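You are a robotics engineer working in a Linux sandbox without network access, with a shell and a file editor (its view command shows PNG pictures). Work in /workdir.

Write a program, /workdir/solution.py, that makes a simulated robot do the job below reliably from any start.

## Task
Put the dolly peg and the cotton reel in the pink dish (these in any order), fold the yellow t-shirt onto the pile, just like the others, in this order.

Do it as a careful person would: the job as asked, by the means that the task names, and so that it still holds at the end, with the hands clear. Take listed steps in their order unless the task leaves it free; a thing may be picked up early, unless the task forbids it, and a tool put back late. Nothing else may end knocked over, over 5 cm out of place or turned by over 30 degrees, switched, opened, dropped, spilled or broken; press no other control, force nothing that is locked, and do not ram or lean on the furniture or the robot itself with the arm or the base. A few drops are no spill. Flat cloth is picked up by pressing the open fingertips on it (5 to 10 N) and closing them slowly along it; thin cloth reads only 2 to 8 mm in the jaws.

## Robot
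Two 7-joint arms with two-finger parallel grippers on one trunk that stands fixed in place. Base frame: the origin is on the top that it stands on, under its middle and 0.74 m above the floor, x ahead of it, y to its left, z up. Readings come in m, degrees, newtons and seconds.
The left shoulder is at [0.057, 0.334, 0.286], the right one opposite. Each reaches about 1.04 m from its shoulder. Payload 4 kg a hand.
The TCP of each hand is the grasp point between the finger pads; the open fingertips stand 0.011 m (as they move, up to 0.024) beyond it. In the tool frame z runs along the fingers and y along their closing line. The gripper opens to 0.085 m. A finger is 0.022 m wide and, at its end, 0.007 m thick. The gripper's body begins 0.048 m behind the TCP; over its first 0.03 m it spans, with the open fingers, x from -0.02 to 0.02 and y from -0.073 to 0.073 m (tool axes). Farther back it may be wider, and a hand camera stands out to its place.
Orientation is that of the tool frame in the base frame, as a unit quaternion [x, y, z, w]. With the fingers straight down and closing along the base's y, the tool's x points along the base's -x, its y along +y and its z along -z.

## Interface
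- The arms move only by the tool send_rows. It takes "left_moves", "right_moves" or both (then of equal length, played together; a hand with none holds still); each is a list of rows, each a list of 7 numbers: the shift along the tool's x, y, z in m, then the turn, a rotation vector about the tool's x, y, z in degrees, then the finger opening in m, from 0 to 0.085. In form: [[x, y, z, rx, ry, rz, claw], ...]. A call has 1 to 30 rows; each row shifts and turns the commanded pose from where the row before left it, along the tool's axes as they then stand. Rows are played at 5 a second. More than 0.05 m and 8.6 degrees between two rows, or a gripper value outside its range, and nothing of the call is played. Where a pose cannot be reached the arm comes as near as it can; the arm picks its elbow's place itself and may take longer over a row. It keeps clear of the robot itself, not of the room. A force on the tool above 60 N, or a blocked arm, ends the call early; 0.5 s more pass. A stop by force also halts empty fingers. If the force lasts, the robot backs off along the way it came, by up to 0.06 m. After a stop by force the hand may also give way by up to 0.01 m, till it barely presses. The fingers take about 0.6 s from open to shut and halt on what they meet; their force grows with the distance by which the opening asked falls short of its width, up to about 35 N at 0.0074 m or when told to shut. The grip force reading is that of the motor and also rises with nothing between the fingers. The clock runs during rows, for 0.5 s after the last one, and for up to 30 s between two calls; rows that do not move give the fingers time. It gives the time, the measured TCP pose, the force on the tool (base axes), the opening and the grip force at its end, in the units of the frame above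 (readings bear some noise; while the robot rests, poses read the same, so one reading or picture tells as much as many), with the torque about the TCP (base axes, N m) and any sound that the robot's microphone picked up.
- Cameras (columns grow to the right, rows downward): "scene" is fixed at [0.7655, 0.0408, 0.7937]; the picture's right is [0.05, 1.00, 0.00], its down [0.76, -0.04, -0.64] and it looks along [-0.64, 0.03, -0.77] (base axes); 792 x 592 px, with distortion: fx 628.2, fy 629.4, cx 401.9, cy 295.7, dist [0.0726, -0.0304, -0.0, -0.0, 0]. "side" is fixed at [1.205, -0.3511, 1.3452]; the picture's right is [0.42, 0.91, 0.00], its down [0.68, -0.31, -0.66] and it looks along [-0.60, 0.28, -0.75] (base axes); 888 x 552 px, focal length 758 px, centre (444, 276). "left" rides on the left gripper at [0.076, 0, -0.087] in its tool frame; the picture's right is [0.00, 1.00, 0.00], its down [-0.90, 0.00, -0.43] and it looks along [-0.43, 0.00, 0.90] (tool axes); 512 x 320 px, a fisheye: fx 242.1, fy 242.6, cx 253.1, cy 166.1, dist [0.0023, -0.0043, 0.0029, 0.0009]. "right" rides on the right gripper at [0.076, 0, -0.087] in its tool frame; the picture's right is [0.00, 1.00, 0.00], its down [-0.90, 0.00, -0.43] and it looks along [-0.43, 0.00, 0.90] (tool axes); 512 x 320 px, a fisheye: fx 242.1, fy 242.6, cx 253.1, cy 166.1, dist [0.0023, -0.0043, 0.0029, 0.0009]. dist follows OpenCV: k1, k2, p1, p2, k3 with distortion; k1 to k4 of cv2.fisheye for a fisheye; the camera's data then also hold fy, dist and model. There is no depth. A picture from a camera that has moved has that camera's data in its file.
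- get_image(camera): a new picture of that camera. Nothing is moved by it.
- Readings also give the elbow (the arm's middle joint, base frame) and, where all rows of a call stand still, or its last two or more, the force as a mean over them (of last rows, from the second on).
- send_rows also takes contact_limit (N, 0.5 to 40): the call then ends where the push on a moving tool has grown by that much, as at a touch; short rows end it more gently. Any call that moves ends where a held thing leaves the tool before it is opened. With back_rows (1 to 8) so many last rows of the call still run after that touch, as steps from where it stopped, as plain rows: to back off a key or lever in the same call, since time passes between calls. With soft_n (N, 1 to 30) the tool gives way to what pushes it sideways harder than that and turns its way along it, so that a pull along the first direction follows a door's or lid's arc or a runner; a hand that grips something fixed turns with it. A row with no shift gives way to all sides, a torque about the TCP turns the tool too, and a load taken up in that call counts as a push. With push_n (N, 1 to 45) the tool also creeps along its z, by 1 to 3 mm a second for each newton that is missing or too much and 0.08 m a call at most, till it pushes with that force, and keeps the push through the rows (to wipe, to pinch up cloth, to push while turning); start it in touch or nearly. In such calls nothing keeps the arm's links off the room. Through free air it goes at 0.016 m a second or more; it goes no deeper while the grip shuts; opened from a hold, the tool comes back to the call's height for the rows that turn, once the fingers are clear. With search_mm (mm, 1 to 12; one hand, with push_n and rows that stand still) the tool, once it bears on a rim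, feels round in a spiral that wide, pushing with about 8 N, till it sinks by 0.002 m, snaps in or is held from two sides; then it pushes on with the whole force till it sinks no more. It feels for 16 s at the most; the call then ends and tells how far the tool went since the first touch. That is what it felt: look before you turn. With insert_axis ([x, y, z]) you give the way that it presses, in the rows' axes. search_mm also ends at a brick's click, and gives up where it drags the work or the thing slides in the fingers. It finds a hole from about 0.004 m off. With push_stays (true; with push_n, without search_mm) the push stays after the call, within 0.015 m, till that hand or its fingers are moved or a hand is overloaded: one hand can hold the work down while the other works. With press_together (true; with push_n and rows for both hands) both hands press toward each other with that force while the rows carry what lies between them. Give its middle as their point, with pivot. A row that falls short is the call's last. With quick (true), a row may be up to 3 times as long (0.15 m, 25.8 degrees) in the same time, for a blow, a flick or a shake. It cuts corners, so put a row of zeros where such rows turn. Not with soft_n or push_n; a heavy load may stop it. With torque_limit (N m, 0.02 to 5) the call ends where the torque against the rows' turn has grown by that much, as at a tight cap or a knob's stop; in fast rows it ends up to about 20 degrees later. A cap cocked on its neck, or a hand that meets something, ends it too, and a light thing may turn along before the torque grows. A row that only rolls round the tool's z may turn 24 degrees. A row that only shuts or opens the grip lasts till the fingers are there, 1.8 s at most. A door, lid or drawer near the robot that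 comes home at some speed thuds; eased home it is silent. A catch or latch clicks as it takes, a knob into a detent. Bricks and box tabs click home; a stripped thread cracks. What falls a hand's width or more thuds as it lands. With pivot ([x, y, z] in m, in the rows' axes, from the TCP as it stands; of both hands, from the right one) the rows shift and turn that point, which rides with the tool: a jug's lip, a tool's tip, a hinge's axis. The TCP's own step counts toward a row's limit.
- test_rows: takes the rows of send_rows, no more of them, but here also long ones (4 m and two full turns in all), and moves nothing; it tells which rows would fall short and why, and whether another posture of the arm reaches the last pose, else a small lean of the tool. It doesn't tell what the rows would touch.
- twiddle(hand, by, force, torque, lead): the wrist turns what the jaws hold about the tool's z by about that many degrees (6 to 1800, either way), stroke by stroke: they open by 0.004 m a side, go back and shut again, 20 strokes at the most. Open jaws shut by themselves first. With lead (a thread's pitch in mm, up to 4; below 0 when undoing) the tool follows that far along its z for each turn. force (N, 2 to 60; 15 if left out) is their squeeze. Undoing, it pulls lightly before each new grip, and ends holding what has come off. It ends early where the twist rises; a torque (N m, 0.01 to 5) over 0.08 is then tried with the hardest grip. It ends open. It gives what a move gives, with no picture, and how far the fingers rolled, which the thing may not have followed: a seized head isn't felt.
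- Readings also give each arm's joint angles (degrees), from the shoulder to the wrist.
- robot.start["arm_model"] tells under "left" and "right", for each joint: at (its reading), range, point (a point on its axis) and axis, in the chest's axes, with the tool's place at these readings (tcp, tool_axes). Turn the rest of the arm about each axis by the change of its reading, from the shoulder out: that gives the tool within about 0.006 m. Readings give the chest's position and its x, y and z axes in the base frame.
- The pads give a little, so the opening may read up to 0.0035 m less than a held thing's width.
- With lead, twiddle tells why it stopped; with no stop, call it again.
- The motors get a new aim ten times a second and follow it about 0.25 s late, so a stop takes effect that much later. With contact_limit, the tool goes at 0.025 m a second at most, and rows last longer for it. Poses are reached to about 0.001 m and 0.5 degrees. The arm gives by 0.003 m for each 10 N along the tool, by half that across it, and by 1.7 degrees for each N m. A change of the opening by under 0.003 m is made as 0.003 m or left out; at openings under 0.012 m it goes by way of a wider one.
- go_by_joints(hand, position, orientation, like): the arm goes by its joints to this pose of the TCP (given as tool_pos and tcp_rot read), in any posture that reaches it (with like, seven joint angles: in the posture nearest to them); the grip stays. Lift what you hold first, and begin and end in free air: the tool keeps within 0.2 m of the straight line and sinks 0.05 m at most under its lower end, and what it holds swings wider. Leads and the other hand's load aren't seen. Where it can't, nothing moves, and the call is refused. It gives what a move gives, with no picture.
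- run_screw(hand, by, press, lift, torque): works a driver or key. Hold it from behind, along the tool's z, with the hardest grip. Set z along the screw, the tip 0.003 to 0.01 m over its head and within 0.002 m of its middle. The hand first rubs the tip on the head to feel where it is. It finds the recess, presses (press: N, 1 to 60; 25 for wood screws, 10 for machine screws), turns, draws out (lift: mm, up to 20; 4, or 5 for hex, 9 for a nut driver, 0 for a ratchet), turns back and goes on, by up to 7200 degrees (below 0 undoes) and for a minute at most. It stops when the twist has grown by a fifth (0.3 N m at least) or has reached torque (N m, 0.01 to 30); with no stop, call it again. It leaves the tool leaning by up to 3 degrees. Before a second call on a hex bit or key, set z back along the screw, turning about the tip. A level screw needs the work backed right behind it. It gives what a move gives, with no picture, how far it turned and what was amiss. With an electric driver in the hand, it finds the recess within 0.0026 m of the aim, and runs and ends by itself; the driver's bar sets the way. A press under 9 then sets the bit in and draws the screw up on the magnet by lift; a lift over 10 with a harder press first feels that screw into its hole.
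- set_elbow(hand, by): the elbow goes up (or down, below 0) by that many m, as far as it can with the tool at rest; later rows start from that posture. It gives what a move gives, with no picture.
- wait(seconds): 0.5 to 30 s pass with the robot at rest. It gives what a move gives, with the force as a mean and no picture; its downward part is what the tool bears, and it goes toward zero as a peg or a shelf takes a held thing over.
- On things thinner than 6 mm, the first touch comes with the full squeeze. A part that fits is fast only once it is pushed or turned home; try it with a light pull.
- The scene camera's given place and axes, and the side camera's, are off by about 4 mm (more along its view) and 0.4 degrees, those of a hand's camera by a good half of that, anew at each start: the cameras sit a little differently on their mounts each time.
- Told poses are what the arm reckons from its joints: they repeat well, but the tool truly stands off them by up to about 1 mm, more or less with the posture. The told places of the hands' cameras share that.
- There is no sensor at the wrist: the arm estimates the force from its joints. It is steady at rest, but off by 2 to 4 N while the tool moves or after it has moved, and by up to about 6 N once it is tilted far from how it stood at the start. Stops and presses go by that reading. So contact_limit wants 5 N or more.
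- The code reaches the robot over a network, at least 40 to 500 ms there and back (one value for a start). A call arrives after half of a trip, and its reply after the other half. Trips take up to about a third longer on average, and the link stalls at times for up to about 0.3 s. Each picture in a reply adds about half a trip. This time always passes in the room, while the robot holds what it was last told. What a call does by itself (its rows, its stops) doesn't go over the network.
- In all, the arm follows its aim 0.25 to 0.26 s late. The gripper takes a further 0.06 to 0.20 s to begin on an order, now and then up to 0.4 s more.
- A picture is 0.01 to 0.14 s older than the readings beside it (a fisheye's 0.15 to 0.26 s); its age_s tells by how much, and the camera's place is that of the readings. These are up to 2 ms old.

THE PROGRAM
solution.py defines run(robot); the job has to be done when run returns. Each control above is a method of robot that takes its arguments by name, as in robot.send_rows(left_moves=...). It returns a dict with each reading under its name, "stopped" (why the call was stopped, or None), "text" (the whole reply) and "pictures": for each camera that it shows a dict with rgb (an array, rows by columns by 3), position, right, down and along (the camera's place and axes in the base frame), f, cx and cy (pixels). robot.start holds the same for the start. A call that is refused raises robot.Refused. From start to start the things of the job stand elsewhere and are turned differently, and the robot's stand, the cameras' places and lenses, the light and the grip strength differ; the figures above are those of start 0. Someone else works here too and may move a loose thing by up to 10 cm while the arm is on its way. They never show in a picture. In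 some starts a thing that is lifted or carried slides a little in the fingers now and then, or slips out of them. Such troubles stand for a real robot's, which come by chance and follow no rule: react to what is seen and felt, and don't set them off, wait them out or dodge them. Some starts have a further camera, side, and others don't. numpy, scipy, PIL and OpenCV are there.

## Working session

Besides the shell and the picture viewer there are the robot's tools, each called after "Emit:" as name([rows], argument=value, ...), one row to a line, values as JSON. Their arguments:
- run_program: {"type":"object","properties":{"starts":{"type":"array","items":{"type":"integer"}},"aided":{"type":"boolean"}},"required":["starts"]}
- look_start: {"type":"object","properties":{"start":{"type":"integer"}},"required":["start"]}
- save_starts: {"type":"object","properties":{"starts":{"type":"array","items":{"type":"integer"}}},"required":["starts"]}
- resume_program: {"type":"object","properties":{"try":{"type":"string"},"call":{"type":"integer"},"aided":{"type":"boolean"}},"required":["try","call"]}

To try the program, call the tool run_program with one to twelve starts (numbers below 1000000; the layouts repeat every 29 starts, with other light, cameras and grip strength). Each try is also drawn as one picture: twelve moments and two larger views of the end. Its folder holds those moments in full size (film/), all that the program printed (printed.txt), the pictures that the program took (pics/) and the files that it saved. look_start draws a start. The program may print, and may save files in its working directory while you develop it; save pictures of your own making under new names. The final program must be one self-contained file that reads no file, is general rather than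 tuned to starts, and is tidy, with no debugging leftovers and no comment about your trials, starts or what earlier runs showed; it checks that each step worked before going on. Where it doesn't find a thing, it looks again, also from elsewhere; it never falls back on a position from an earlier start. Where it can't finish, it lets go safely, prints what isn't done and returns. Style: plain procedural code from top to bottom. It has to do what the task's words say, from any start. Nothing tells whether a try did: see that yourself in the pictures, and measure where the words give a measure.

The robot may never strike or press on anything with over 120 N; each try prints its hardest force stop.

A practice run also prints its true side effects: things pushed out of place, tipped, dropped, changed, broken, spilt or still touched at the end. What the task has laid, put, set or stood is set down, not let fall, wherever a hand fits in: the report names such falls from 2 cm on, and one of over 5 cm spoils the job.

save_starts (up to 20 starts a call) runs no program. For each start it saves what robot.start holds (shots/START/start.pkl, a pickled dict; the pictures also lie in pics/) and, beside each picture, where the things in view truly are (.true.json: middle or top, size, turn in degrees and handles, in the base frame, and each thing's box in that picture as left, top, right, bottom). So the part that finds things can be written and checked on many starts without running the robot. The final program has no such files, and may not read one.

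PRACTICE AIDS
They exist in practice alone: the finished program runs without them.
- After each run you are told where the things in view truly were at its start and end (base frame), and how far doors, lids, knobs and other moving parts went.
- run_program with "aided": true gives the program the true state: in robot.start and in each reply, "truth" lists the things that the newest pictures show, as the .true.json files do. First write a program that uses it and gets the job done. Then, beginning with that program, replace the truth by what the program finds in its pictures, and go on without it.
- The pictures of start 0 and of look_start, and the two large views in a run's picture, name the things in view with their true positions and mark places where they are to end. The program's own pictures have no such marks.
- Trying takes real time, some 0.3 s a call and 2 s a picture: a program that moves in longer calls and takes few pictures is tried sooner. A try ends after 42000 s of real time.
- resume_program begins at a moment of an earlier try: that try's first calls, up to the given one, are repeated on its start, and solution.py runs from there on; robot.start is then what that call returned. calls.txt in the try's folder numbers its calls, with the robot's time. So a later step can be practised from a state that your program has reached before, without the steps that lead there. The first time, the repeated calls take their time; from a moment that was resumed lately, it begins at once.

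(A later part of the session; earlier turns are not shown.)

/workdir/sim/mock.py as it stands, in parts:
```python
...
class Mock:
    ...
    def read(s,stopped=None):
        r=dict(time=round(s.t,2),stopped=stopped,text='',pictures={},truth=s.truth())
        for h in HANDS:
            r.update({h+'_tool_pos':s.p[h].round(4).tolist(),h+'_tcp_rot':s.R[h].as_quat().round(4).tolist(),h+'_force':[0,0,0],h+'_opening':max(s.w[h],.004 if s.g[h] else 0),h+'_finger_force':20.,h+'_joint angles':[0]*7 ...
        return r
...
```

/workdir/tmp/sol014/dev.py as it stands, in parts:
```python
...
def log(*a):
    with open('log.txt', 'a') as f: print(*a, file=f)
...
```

View /workdir/tmp/o.png

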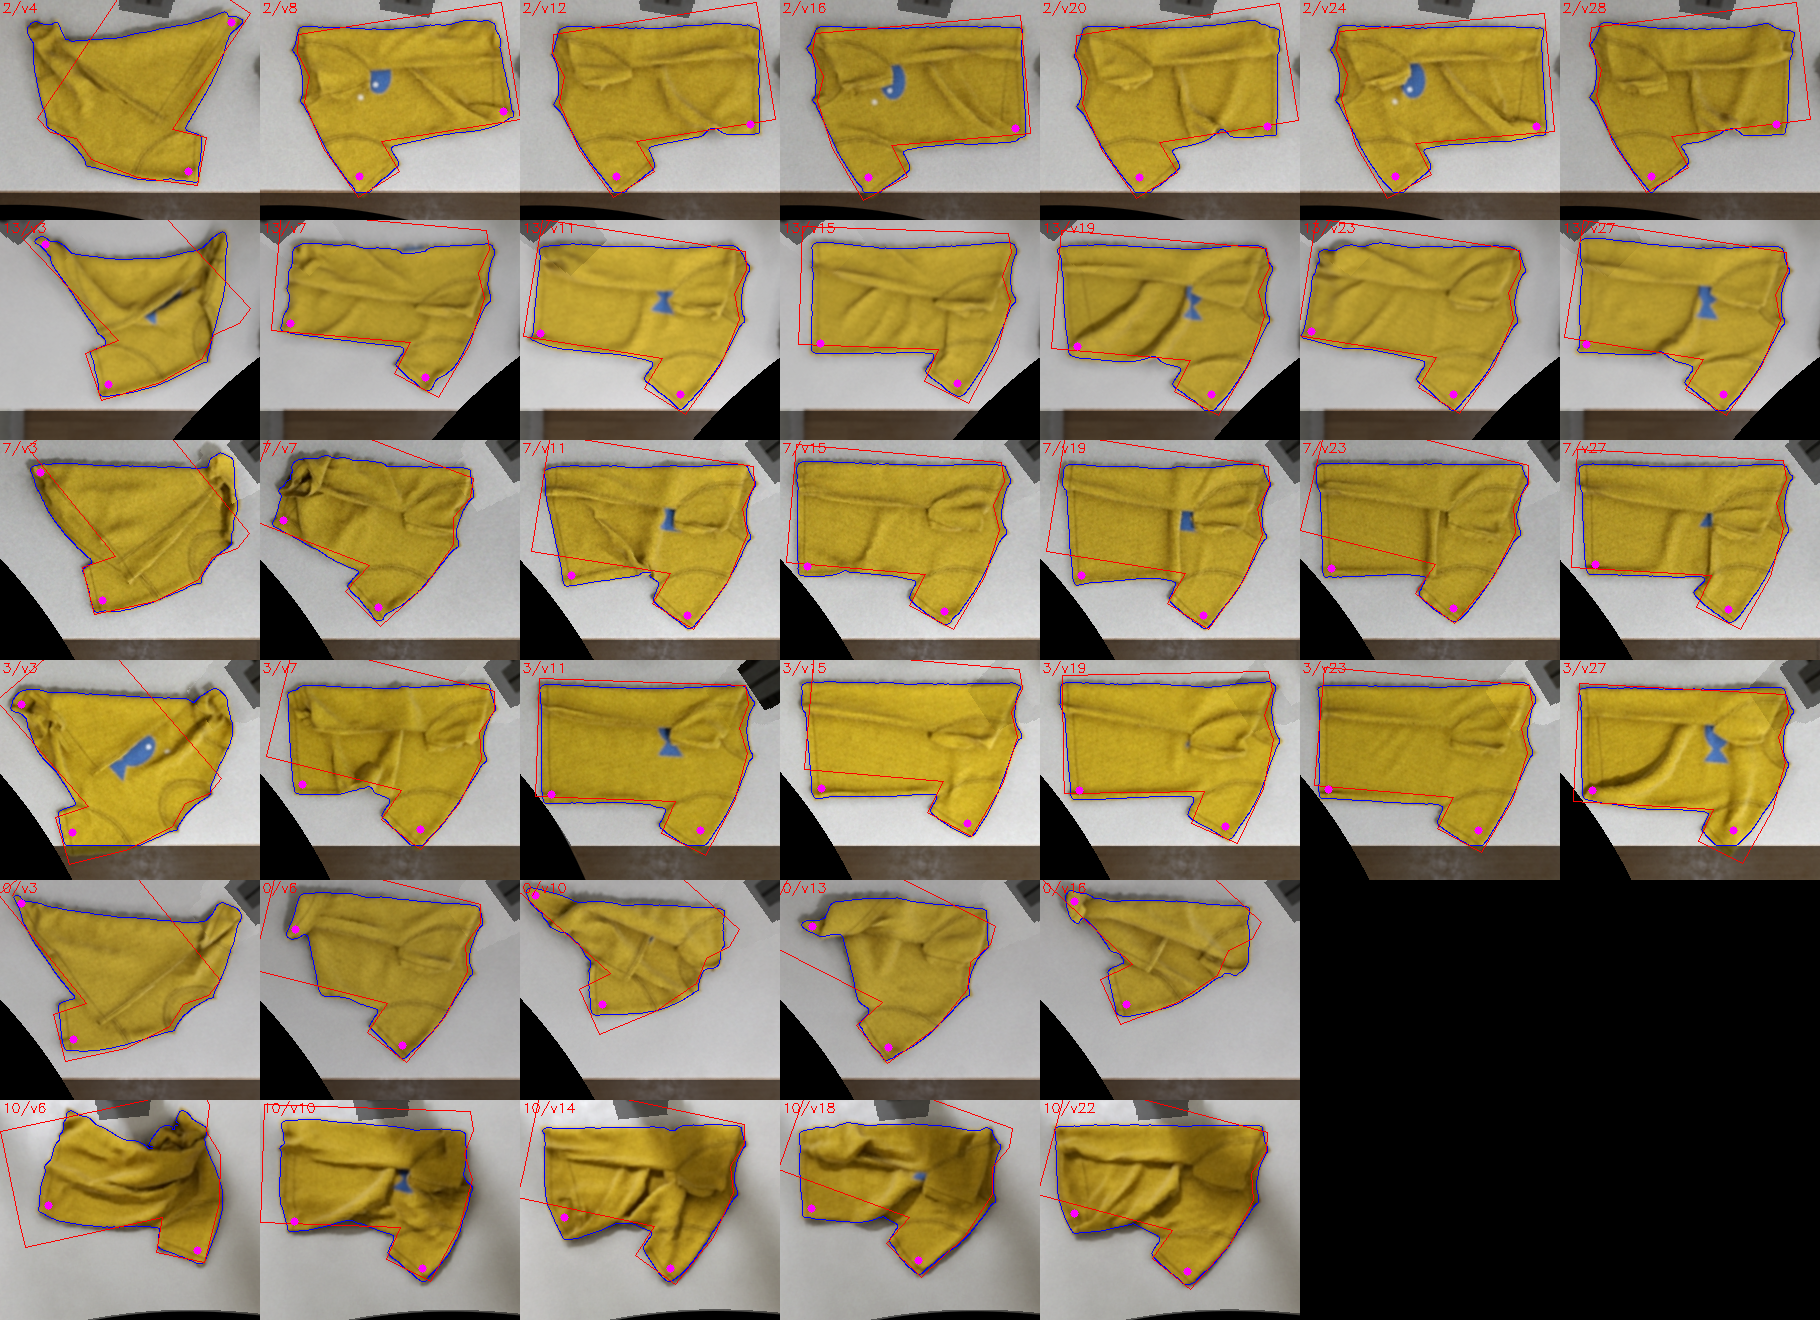

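```bash
cd /workdir/tmp; cat > late.py <<'EOF'
import cv2,glob,re,numpy as np,sys
b=sys.argv[1];rows=[];W=int(sys.argv[3]) if len(sys.argv)>3 else 8
for n in sys.argv[2].split(','):
    L=open(f'/workdir/runs/{b}_start{n}/log.txt').read().split('\n')
    shows=[l for l in L if l.startswith('SHOW')]
    ims=[];k=[i for i,l in enumerate(shows) if l.startswith('SHOW folded')]
    if not k: continue
    j=max((i for i in range(k[0]) if shows[i].startswith('SHOW side')),key=lambda i:(i>=k[0]-3,float(shows[i].split()[3])))
    for i,l in enumerate(shows):
        t=l.split()[1]
        if i==j or t in('folded','lifted','end'):
            im=cv2.imread(f'/workdir/runs/{b}_start{n}/v{i+1:02d}_{t}_top.png')
            c=im[100:340,100:340].copy();cv2.putText(c,f'{n}/v{i+1} '+l.split('{')[0][5:],(2,12),0,.4,(0,0,255),1);ims.append(c)
    ims=ims[:W]
    while len(ims)<W: ims.append(ims[0]*0)
    rows.append(np.hstack(ims))
cv2.imwrite('o.png',np.vstack(rows))
EOF
python late.py 014 5,6,22,3,7,2 9
```

```text
(no output)
```

View /workdir/tmp/o.png

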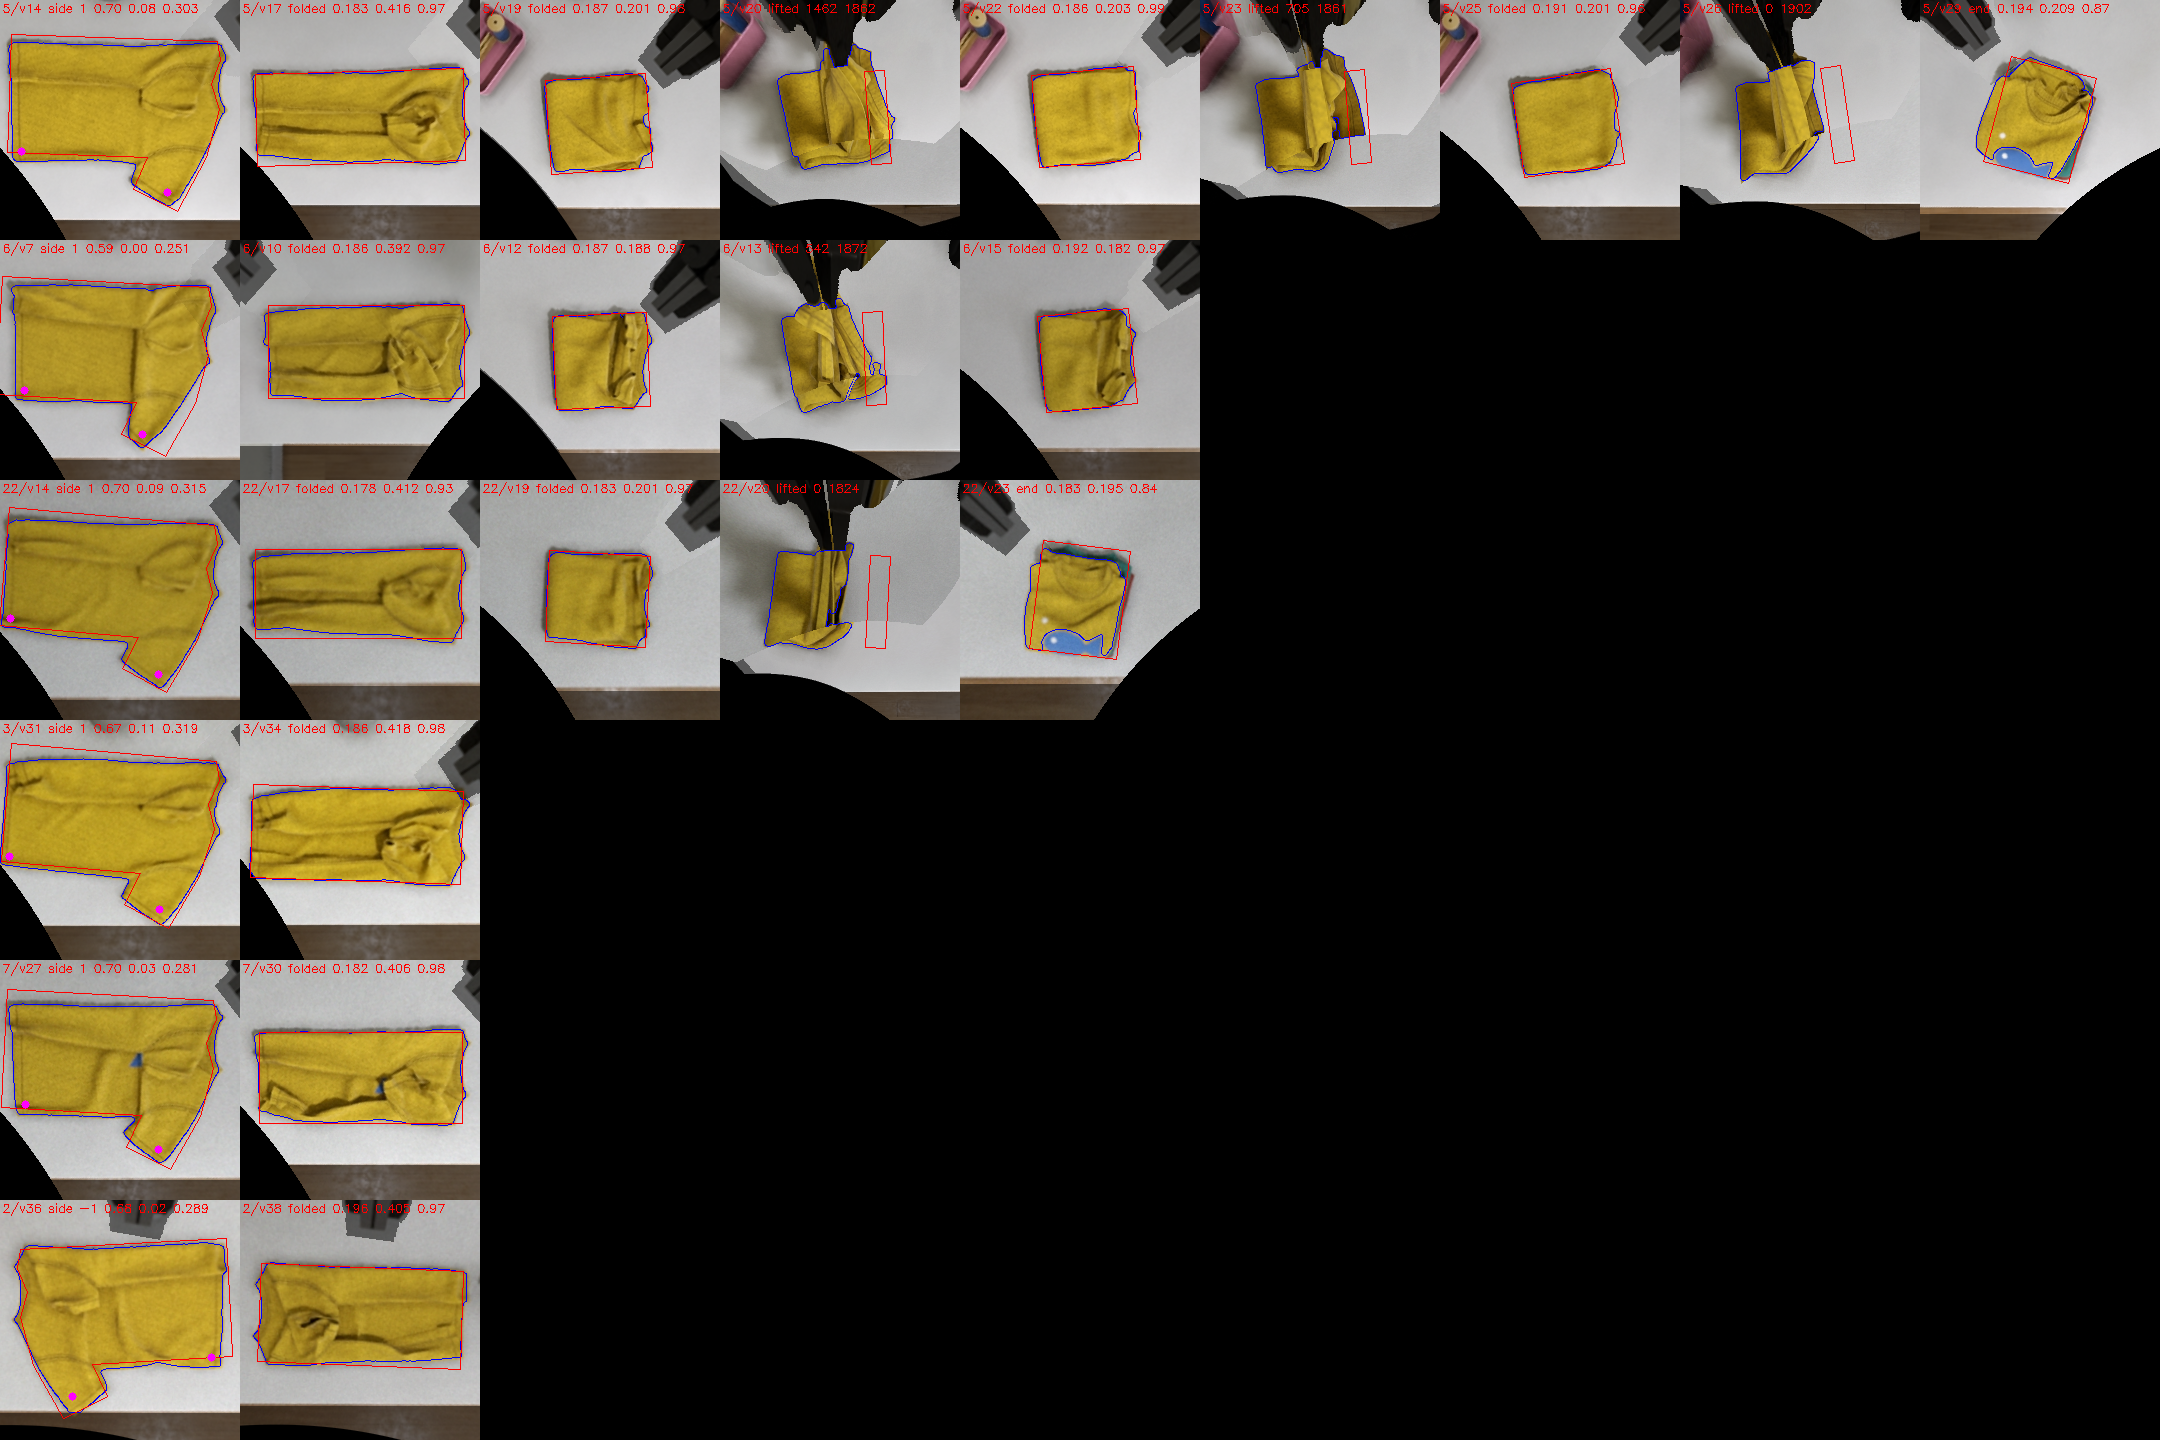

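View /workdir/runs/014_start5/film.png

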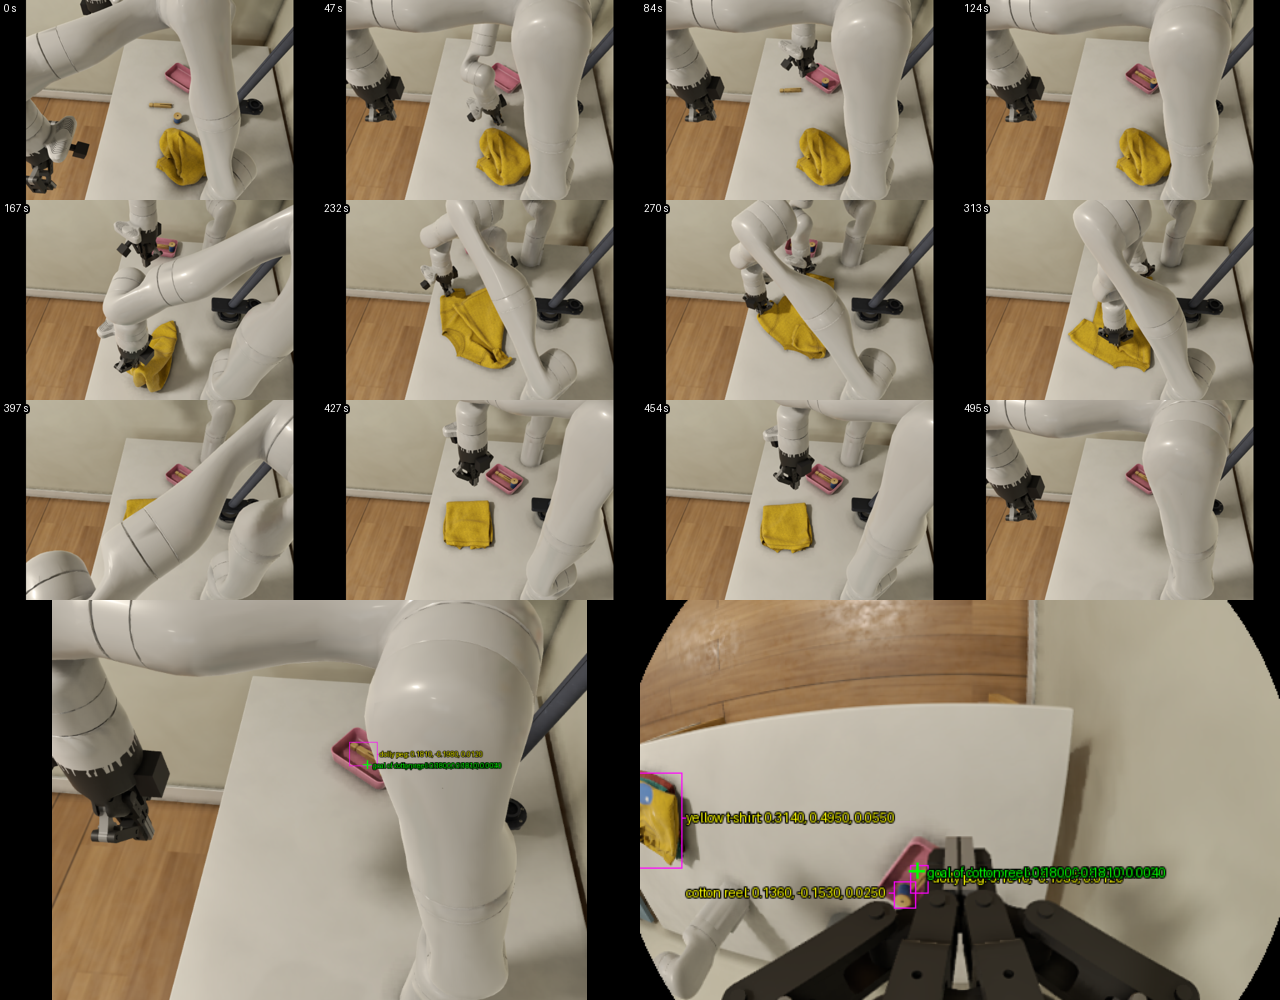

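```bash
cd /workdir/tmp; python - <<'EOF'
import cv2,numpy as np,glob
R='/workdir/runs/014_start'
def big(f,box,s):
    im=cv2.imread(f);return cv2.resize(im[box[0]:box[1],box[2]:box[3]],None,fx=s,fy=s,interpolation=cv2.INTER_CUBIC)
rows=[]
for n,fs in ((5,('v17_folded','v19_folded','v25_folded','v29_end')),(22,('v17_folded','v19_folded','v20_lifted','v23_end'))):
    rows.append(np.hstack([big(f'{R}{n}/{f}_top.png',(140,300,140,300) if i else (140,300,180,340),3) for i,f in enumerate(fs)]))
cv2.imwrite('o.png',np.vstack(rows))
EOF
for n in 5 22; do grep -A40 "^spots" ../runs/014_start$n/log.txt | grep -v take_picture | cut -c1-260 | tail -42; done; ls ../runs/014_start22 ../runs/014_start22/pics | tail -50 | tr '\n' ' '
```

```text
230 t=453.8 real=7930 look_over/look_at_folded/put_on_pile {'left_moves': 2, 'right_moves': 2}
      l [0.2752, 0.0992, 0.3241] F[2.1, -1.0, -1.9] o0.0 g28.5 q[49, 1, 2, 102, 0, 76, 1]
      r [0.4607, -0.2596, 0.3843] F[-0.3, 1.0, -0.3] o0.0 g31.0 q[15, 13, 7, 78, -2, 90, -8]
232 t=0.0 real=7934 show/look_at_folded/put_on_pile/fold_shirt {'camera': 'scene'}
SHOW folded 0.191 0.201 0.96 {'centre': [0.323, 0.066, 0.012], 'own_corners': [[0.336, 0.159, 0.007], [0.274, 0.173, 0.001], [0.363, 0.109, 0.005], [0.318, 0.077, 0.014]], 'neck': [0.291, 0.157, 0.002], 'lies_open': 0.26, 'top_z': 0.039}
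spots [-0.072 -0.062  0.078 -0.077] 0.19116099548849266 0.201101611635219
pair 0.58 right [ 0.386  0.142  0.012 -0.469 -0.411 -0.038] -> [ 0.246  0.454  0.062 -1.833] left [ 0.235  0.136  0.012  0.578 -0.347 -0.489] -> [ 0.285  0.6    0.062 -1.833]
233 t=459.1 real=7982 pinch/put_on_pile/fold_shirt {'right_moves': 14, 'left_moves': 14}
      l [0.2422, 0.1471, 0.0393] F[2.8, -1.2, 0.5] o0.0621 g0.2 q[17, 40, 12, 137, -63, 43, 22]
      r [0.3947, 0.1424, 0.0393] F[0.4, 0.8, -1.1] o0.0621 g0.0 q[47, 66, 2, 50, -18, 83, -67]
234 t=467.4 real=8495 pinch/put_on_pile/fold_shirt {'right_moves': 4, 'left_moves': 4, 'push_n': 8}
      l [0.2392, 0.1402, 0.0303] F[4.8, -1.6, 8.6] o0.0071 g17.2 q[16, 42, 10, 138, -67, 41, 26]
      r [0.3878, 0.1423, 0.0294] F[-1.1, -1.8, 9.4] o0.0068 g16.9 q[48, 66, 2, 52, -18, 81, -68]
235 t=469.2 real=8730 carry/put_on_pile/fold_shirt {'right_moves': 5, 'left_moves': 5}
      l [0.2462, 0.0567, 0.106] F[2.2, 0.2, -1.3] o0.0065 g14.0 q[80, 22, 36, 130, -33, 33, -40]
      r [0.4008, 0.0729, 0.1027] F[-1.4, -2.0, -0.9] o0.006 g15.1 q[42, 46, -1, 79, -14, 63, -47]
238 t=0.0 real=8766 show/put_on_pile/fold_shirt {'camera': 'scene'}
SHOW lifted 0 1902 {'centre': [0.336, 0.039, 0.036], 'own_corners': [[0.345, 0.094, 0.07], [0.264, 0.094, 0.098], [0.382, 0.081, 0.047], [0.334, 0.061, 0.028]], 'neck': [0.308, 0.102, 0.082], 'lies_open': 0.19, 'top_z': 0.117}
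239 t=475.7 real=9202 carry/put_on_pile/fold_shirt {'right_moves': 27, 'left_moves': 27}
      l [0.4574, 0.5554, 0.2739] F[1.4, -3.9, -1.3] o0.006 g12.5 q[106, -60, 77, 85, 57, 103, 86]
      r [0.4196, 0.3941, 0.2676] F[-1.8, -0.9, -2.6] o0.0048 g37.8 q[58, 52, 11, 47, -42, 55, -142]
240 t=0.0 real=9207 show/put_on_pile/fold_shirt {'camera': 'side'}
SHOW over {'centre': [0.431, 0.468, 0.179], 'own_corners': [[0.444, 0.459, 0.251], [0.477, 0.514, 0.249], [0.436, 0.419, 0.204], [0.441, 0.469, 0.175]], 'neck': [0.482, 0.479, 0.226], 'lies_open': 0.11, 'top_z': 0.285}
241 t=478.8 real=9467 carry/lay_down/put_on_pile {'right_moves': 12, 'left_moves': 12}
      l [0.2876, 0.599, 0.0863] F[1.3, -2.6, 0.5] o0.006 g13.0 q[84, -73, 84, 124, 74, 89, 77]
      r [0.2495, 0.4396, 0.0823] F[0.3, -0.7, -0.4] o0.0048 g38.1 q[71, 59, 4, 66, -48, 28, -138]
242 t=0.0 real=9474 show/lay_down/put_on_pile/fold_shirt {'camera': 'side'}
SHOW down {'centre': [0.32, 0.494, 0.058], 'own_corners': [[0.272, 0.505, 0.063], [0.297, 0.562, 0.075], [0.279, 0.459, 0.054], [0.321, 0.499, 0.054]], 'neck': [0.299, 0.526, 0.073], 'lies_open': 0.2, 'top_z': 0.096}
243 t=480.1 real=9567 let_go/lay_down/put_on_pile {'left_moves': 1, 'right_moves': 1}
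      l [0.2876, 0.5995, 0.0865] F[1.3, -1.5, -0.6] o0.0299 g0.0 q[84, -73, 84, 124, 74, 89, 78]
      r [0.2492, 0.4391, 0.0811] F[-1.0, -2.4, -1.0] o0.0299 g0.1 q[71, 59, 4, 66, -48, 28, -138]
244 t=481.6 real=9624 let_go/lay_down/put_on_pile {'left_moves': 4, 'right_moves': 4}
      l [0.2569, 0.6061, 0.1961] F[1.2, -1.9, -1.7] o0.0299 g0.1 q[76, -63, 71, 117, 59, 97, 87]
      r [0.2194, 0.417, 0.1912] F[-0.2, -2.0, -2.6] o0.0299 g0.0 q[77, 47, 11, 70, -44, 35, -147]
245 t=486.2 real=9648 look_over/lies_neatly/fold_shirt {'left_moves': 19, 'right_moves': 19}
      l [0.3098, 0.5224, 0.3249] F[0.2, -0.9, -1.4] o0.0 g29.2 q[61, -16, 82, 104, 16, 79, -19]
      r [0.4596, -0.2599, 0.3858] F[-0.9, 0.2, 0.8] o0.0 g30.2 q[21, 13, 14, 78, -3, 90, -7]
246 t=491.6 real=9675 stand_up/unwind/look_over/lies_neatly {'hand': 'left'}
      l [0.3102, 0.5222, 0.3244] F[0.1, -0.1, 1.2] o0.0 g28.5 q[-26, 1, 12, 102, 0, 77, 1]
248 t=492.7 real=9682 look_over/lies_neatly/fold_shirt {'left_moves': 2, 'right_moves': 2}
      l [0.2637, 0.4828, 0.3246] F[2.2, -1.2, -1.5] o0.0 g28.4 q[-25, -8, 10, 110, 2, 77, -1]
      r [0.4594, -0.2599, 0.384] F[-0.6, 0.7, 0.8] o0.0 g30.8 q[20, 12, 14, 79, -3, 89, -7]
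spots [-0.071 -0.071  0.072 -0.076] 0.18254086013685916 0.20130074063736594
pair 0.45 right [ 0.382  0.103  0.012 -0.524 -0.453  0.054] -> [ 0.271  0.542  0.062 -1.702] left [ 0.239  0.115  0.012  0.244 -0.227 -0.242] -> [ 0.29   0.684  0.062 -1.702]
175 t=384.7 real=6956 pinch/put_on_pile/fold_shirt {'right_moves': 12, 'left_moves': 12}
      l [0.243, 0.121, 0.038] F[-0.4, 0.3, 1.7] o0.062 g0.0 q[29, 33, 2, 136, -51, 25, 8]
      r [0.3917, 0.1034, 0.0408] F[1.1, -1.0, -0.8] o0.062 g0.0 q[40, 60, -3, 64, -17, 74, -64]
176 t=393.5 real=7390 pinch/put_on_pile/fold_shirt {'right_moves': 4, 'left_moves': 4, 'push_n': 8}
      l [0.242, 0.1184, 0.0315] F[2.3, 1.2, 7.3] o0.0079 g8.6 q[28, 34, 0, 137, -53, 23, 10]
      r [0.3836, 0.1058, 0.0317] F[-0.3, -1.3, 8.9] o0.0079 g20.4 q[41, 61, -3, 65, -18, 73, -64]
177 t=395.1 real=7479 carry/put_on_pile/fold_shirt {'right_moves': 4, 'left_moves': 4}
      l [0.2337, 0.0419, 0.106] F[2.1, 0.4, -0.8] o0.0064 g5.1 q[69, 19, 19, 132, -29, 24, -32]
      r [0.3832, 0.0251, 0.1027] F[-1.5, 0.5, 1.6] o0.0068 g18.5 q[34, 39, -6, 94, -14, 52, -48]
180 t=0.0 real=7517 show/put_on_pile/fold_shirt {'camera': 'scene'}
SHOW lifted 0 1824 {'centre': [0.314, -0.003, 0.034], 'own_corners': [[0.365, 0.042, 0.088], [0.295, 0.052, 0.088], [0.355, 0.016, 0.041], [0.318, 0.017, 0.051]], 'neck': [0.307, 0.054, 0.088], 'lies_open': 0.18, 'top_z': 0.113}
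181 t=402.7 real=7856 carry/put_on_pile/fold_shirt {'right_moves': 29, 'left_moves': 29}
      l [0.4711, 0.6606, 0.2788] F[0.8, -0.6, -0.5] o0.0059 g4.8 q[105, -60, 83, 71, 62, 104, 96]
      r [0.4478, 0.5001, 0.2673] F[-0.1, 1.7, 2.9] o0.0059 g16.3 q[63, 61, 14, 37, -46, 37, -134]
182 t=0.0 real=7863 show/put_on_pile/fold_shirt {'camera': 'side'}
SHOW over {'centre': [0.457, 0.584, 0.175], 'own_corners': [[0.459, 0.533, 0.271], [0.481, 0.599, 0.255], [0.457, 0.544, 0.195], [0.44, 0.594, 0.191]], 'neck': [0.485, 0.591, 0.257], 'lies_open': 0.09, 'top_z': 0.285}
183 t=406.0 real=8029 carry/lay_down/put_on_pile {'right_moves': 12, 'left_moves': 12}
      l [0.2917, 0.682, 0.0871] F[0.5, -0.3, 1.3] o0.0064 g5.5 q[81, -72, 90, 110, 74, 90, 87]
      r [0.2742, 0.5256, 0.082] F[1.7, 0.1, 4.1] o0.0059 g16.2 q[73, 70, 8, 45, -48, 31, -135]
184 t=0.0 real=8040 show/lay_down/put_on_pile/fold_shirt {'camera': 'side'}
SHOW down {'centre': [0.345, 0.594, 0.059], 'own_corners': [[0.282, 0.558, 0.08], [0.296, 0.624, 0.068], [0.319, 0.553, 0.056], [0.335, 0.606, 0.046]], 'neck': [0.293, 0.618, 0.078], 'lies_open': 0.2, 'top_z': 0.092}
185 t=407.4 real=8128 let_go/lay_down/put_on_pile {'left_moves': 1, 'right_moves': 1}
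      l [0.2914, 0.6821, 0.087] F[-1.0, 0.6, 1.2] o0.0299 g0.1 q[81, -72, 90, 110, 74, 90, 87]
      r [0.2734, 0.525, 0.0797] F[0.4, 0.1, 4.4] o0.0299 g0.1 q[73, 70, 8, 45, -48, 31, -135]
186 t=409.4 real=8205 let_go/lay_down/put_on_pile {'left_moves': 3, 'right_moves': 3}
      l [0.2949, 0.6809, 0.1968] F[1.2, 1.1, 0.0] o0.0304 g0.1 q[81, -63, 81, 101, 63, 98, 93]
      r [0.2768, 0.4868, 0.1896] F[1.4, 1.1, 2.2] o0.0299 g0.1 q[72, 56, 10, 54, -46, 36, -137]
187 t=413.9 real=8223 look_over/lies_neatly/fold_shirt {'left_moves': 19, 'right_moves': 19}
      l [0.3293, 0.6129, 0.3248] F[-0.1, 1.2, 1.3] o0.0 g15.7 q[78, -26, 101, 92, 26, 84, -25]
      r [0.4609, -0.2609, 0.3848] F[-1.2, 0.6, 1.4] o0.0 g16.1 q[21, 13, 15, 78, -3, 90, -6]
188 t=420.1 real=8247 stand_up/unwind/look_over/lies_neatly {'hand': 'left'}
      l [0.329, 0.6125, 0.3247] F[0.9, -1.1, 0.5] o0.0 g16.0 q[-42, 11, 6, 91, -1, 78, 1]
190 t=421.4 real=8255 look_over/lies_neatly/fold_shirt {'left_moves': 2, 'right_moves': 2}
      l [0.2889, 0.5711, 0.3248] F[0.2, 0.0, 0.1] o0.0 g15.4 q[-42, 4, 5, 100, -1, 77, 1]
      r [0.4599, -0.2604, 0.3839] F[-0.7, 0.6, 1.2] o0.0 g16.3 q[21, 12, 15, 78, -3, 89, -6]
185_left.json 185_left.png 187_left.json 187_left.png 188_scene.json 188_scene.png 192_scene.json 192_scene.png 197_left.json 197_left.png 201_left.json 201_left.png 203_left.json 203_left.png 204_scene.json 204_scene.png 208_left.json 208_left.png 209_right.json 209_right.png 210_scene.json 210_scene.png 212_side.json 212_side.png 214_side.json 214_side.png 220_left.json 220_left.png 222_left.json 222_left.png 223_side.json 223_side.png 226_left.json 226_left.png 227_right.json 227_right.png 229_left.json 229_left.png 232_left.json 232_left.png 234_left.json 234_left.png 242_right.json 242_right.png 243_scene.json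 243_scene.png 253_right.json 253_right.png 254_scene.json 254_scene.png 
```

View /workdir/tmp/o.png

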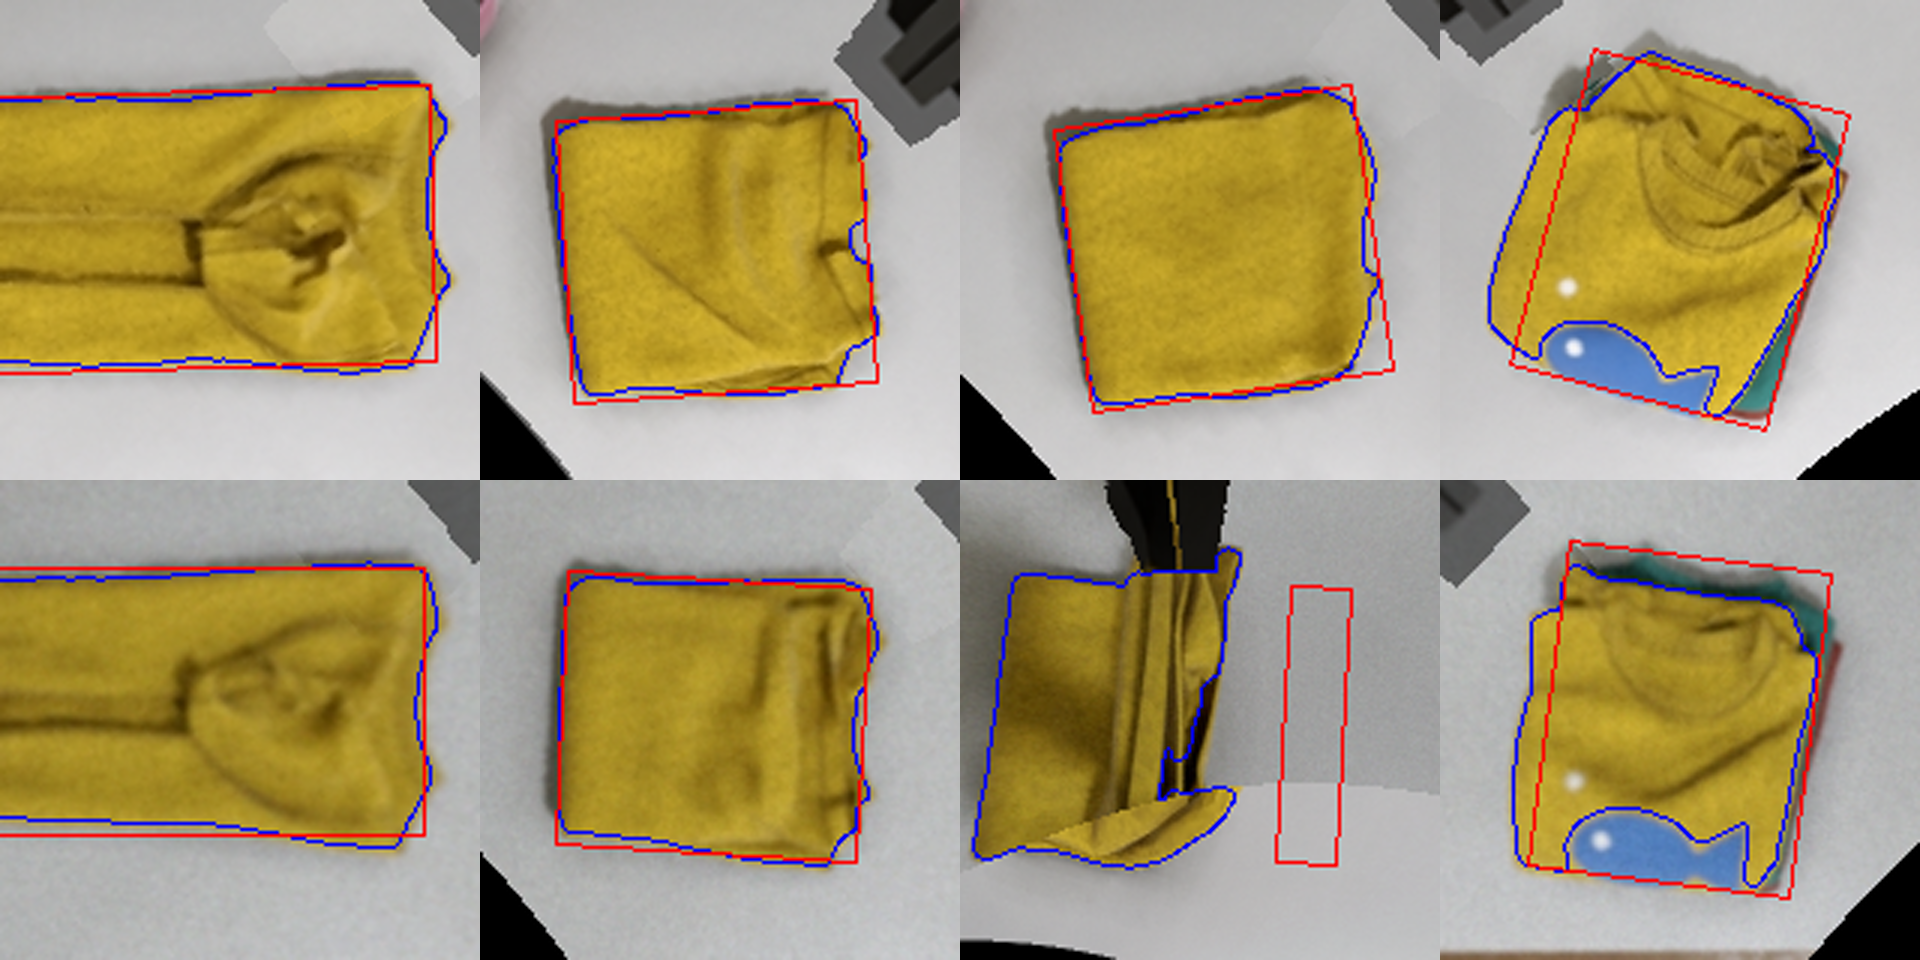

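```bash
cd /workdir/tmp; cat > seq.py <<'EOF'
import cv2,glob,re,numpy as np,sys
# seq.py batch starts W [maxshow] : trail / best side pictures in order
b=sys.argv[1];rows=[];W=int(sys.argv[3])
for n in sys.argv[2].split(','):
    L=open(f'/workdir/runs/{b}_start{n}/log.txt').read().split('\n')
    shows=[l for l in L if l.startswith('SHOW')]
    ims=[];last=''
    for i,l in enumerate(shows):
        t=l.split()[1]
        if t=='trail' or t=='side' and last!='side':
            im=cv2.imread(f'/workdir/runs/{b}_start{n}/v{i+1:02d}_{t}_top.png')
            c=im[100:340,60:380].copy();c=cv2.resize(c,None,fx=.75,fy=.75,interpolation=cv2.INTER_AREA);cv2.putText(c,f'{n}/v{i+1} '+l.split('{')[0][5:],(2,12),0,.4,(0,0,255),1);ims.append(c)
        last=t
    ims=ims[:W]
    while len(ims)<W: ims.append(ims[0]*0)
    rows.append(np.hstack(ims))
cv2.imwrite('o.png',np.vstack(rows))
EOF
python seq.py 014 1,4,10,11,0,3,7,22 9
```

```text
(no output)
```

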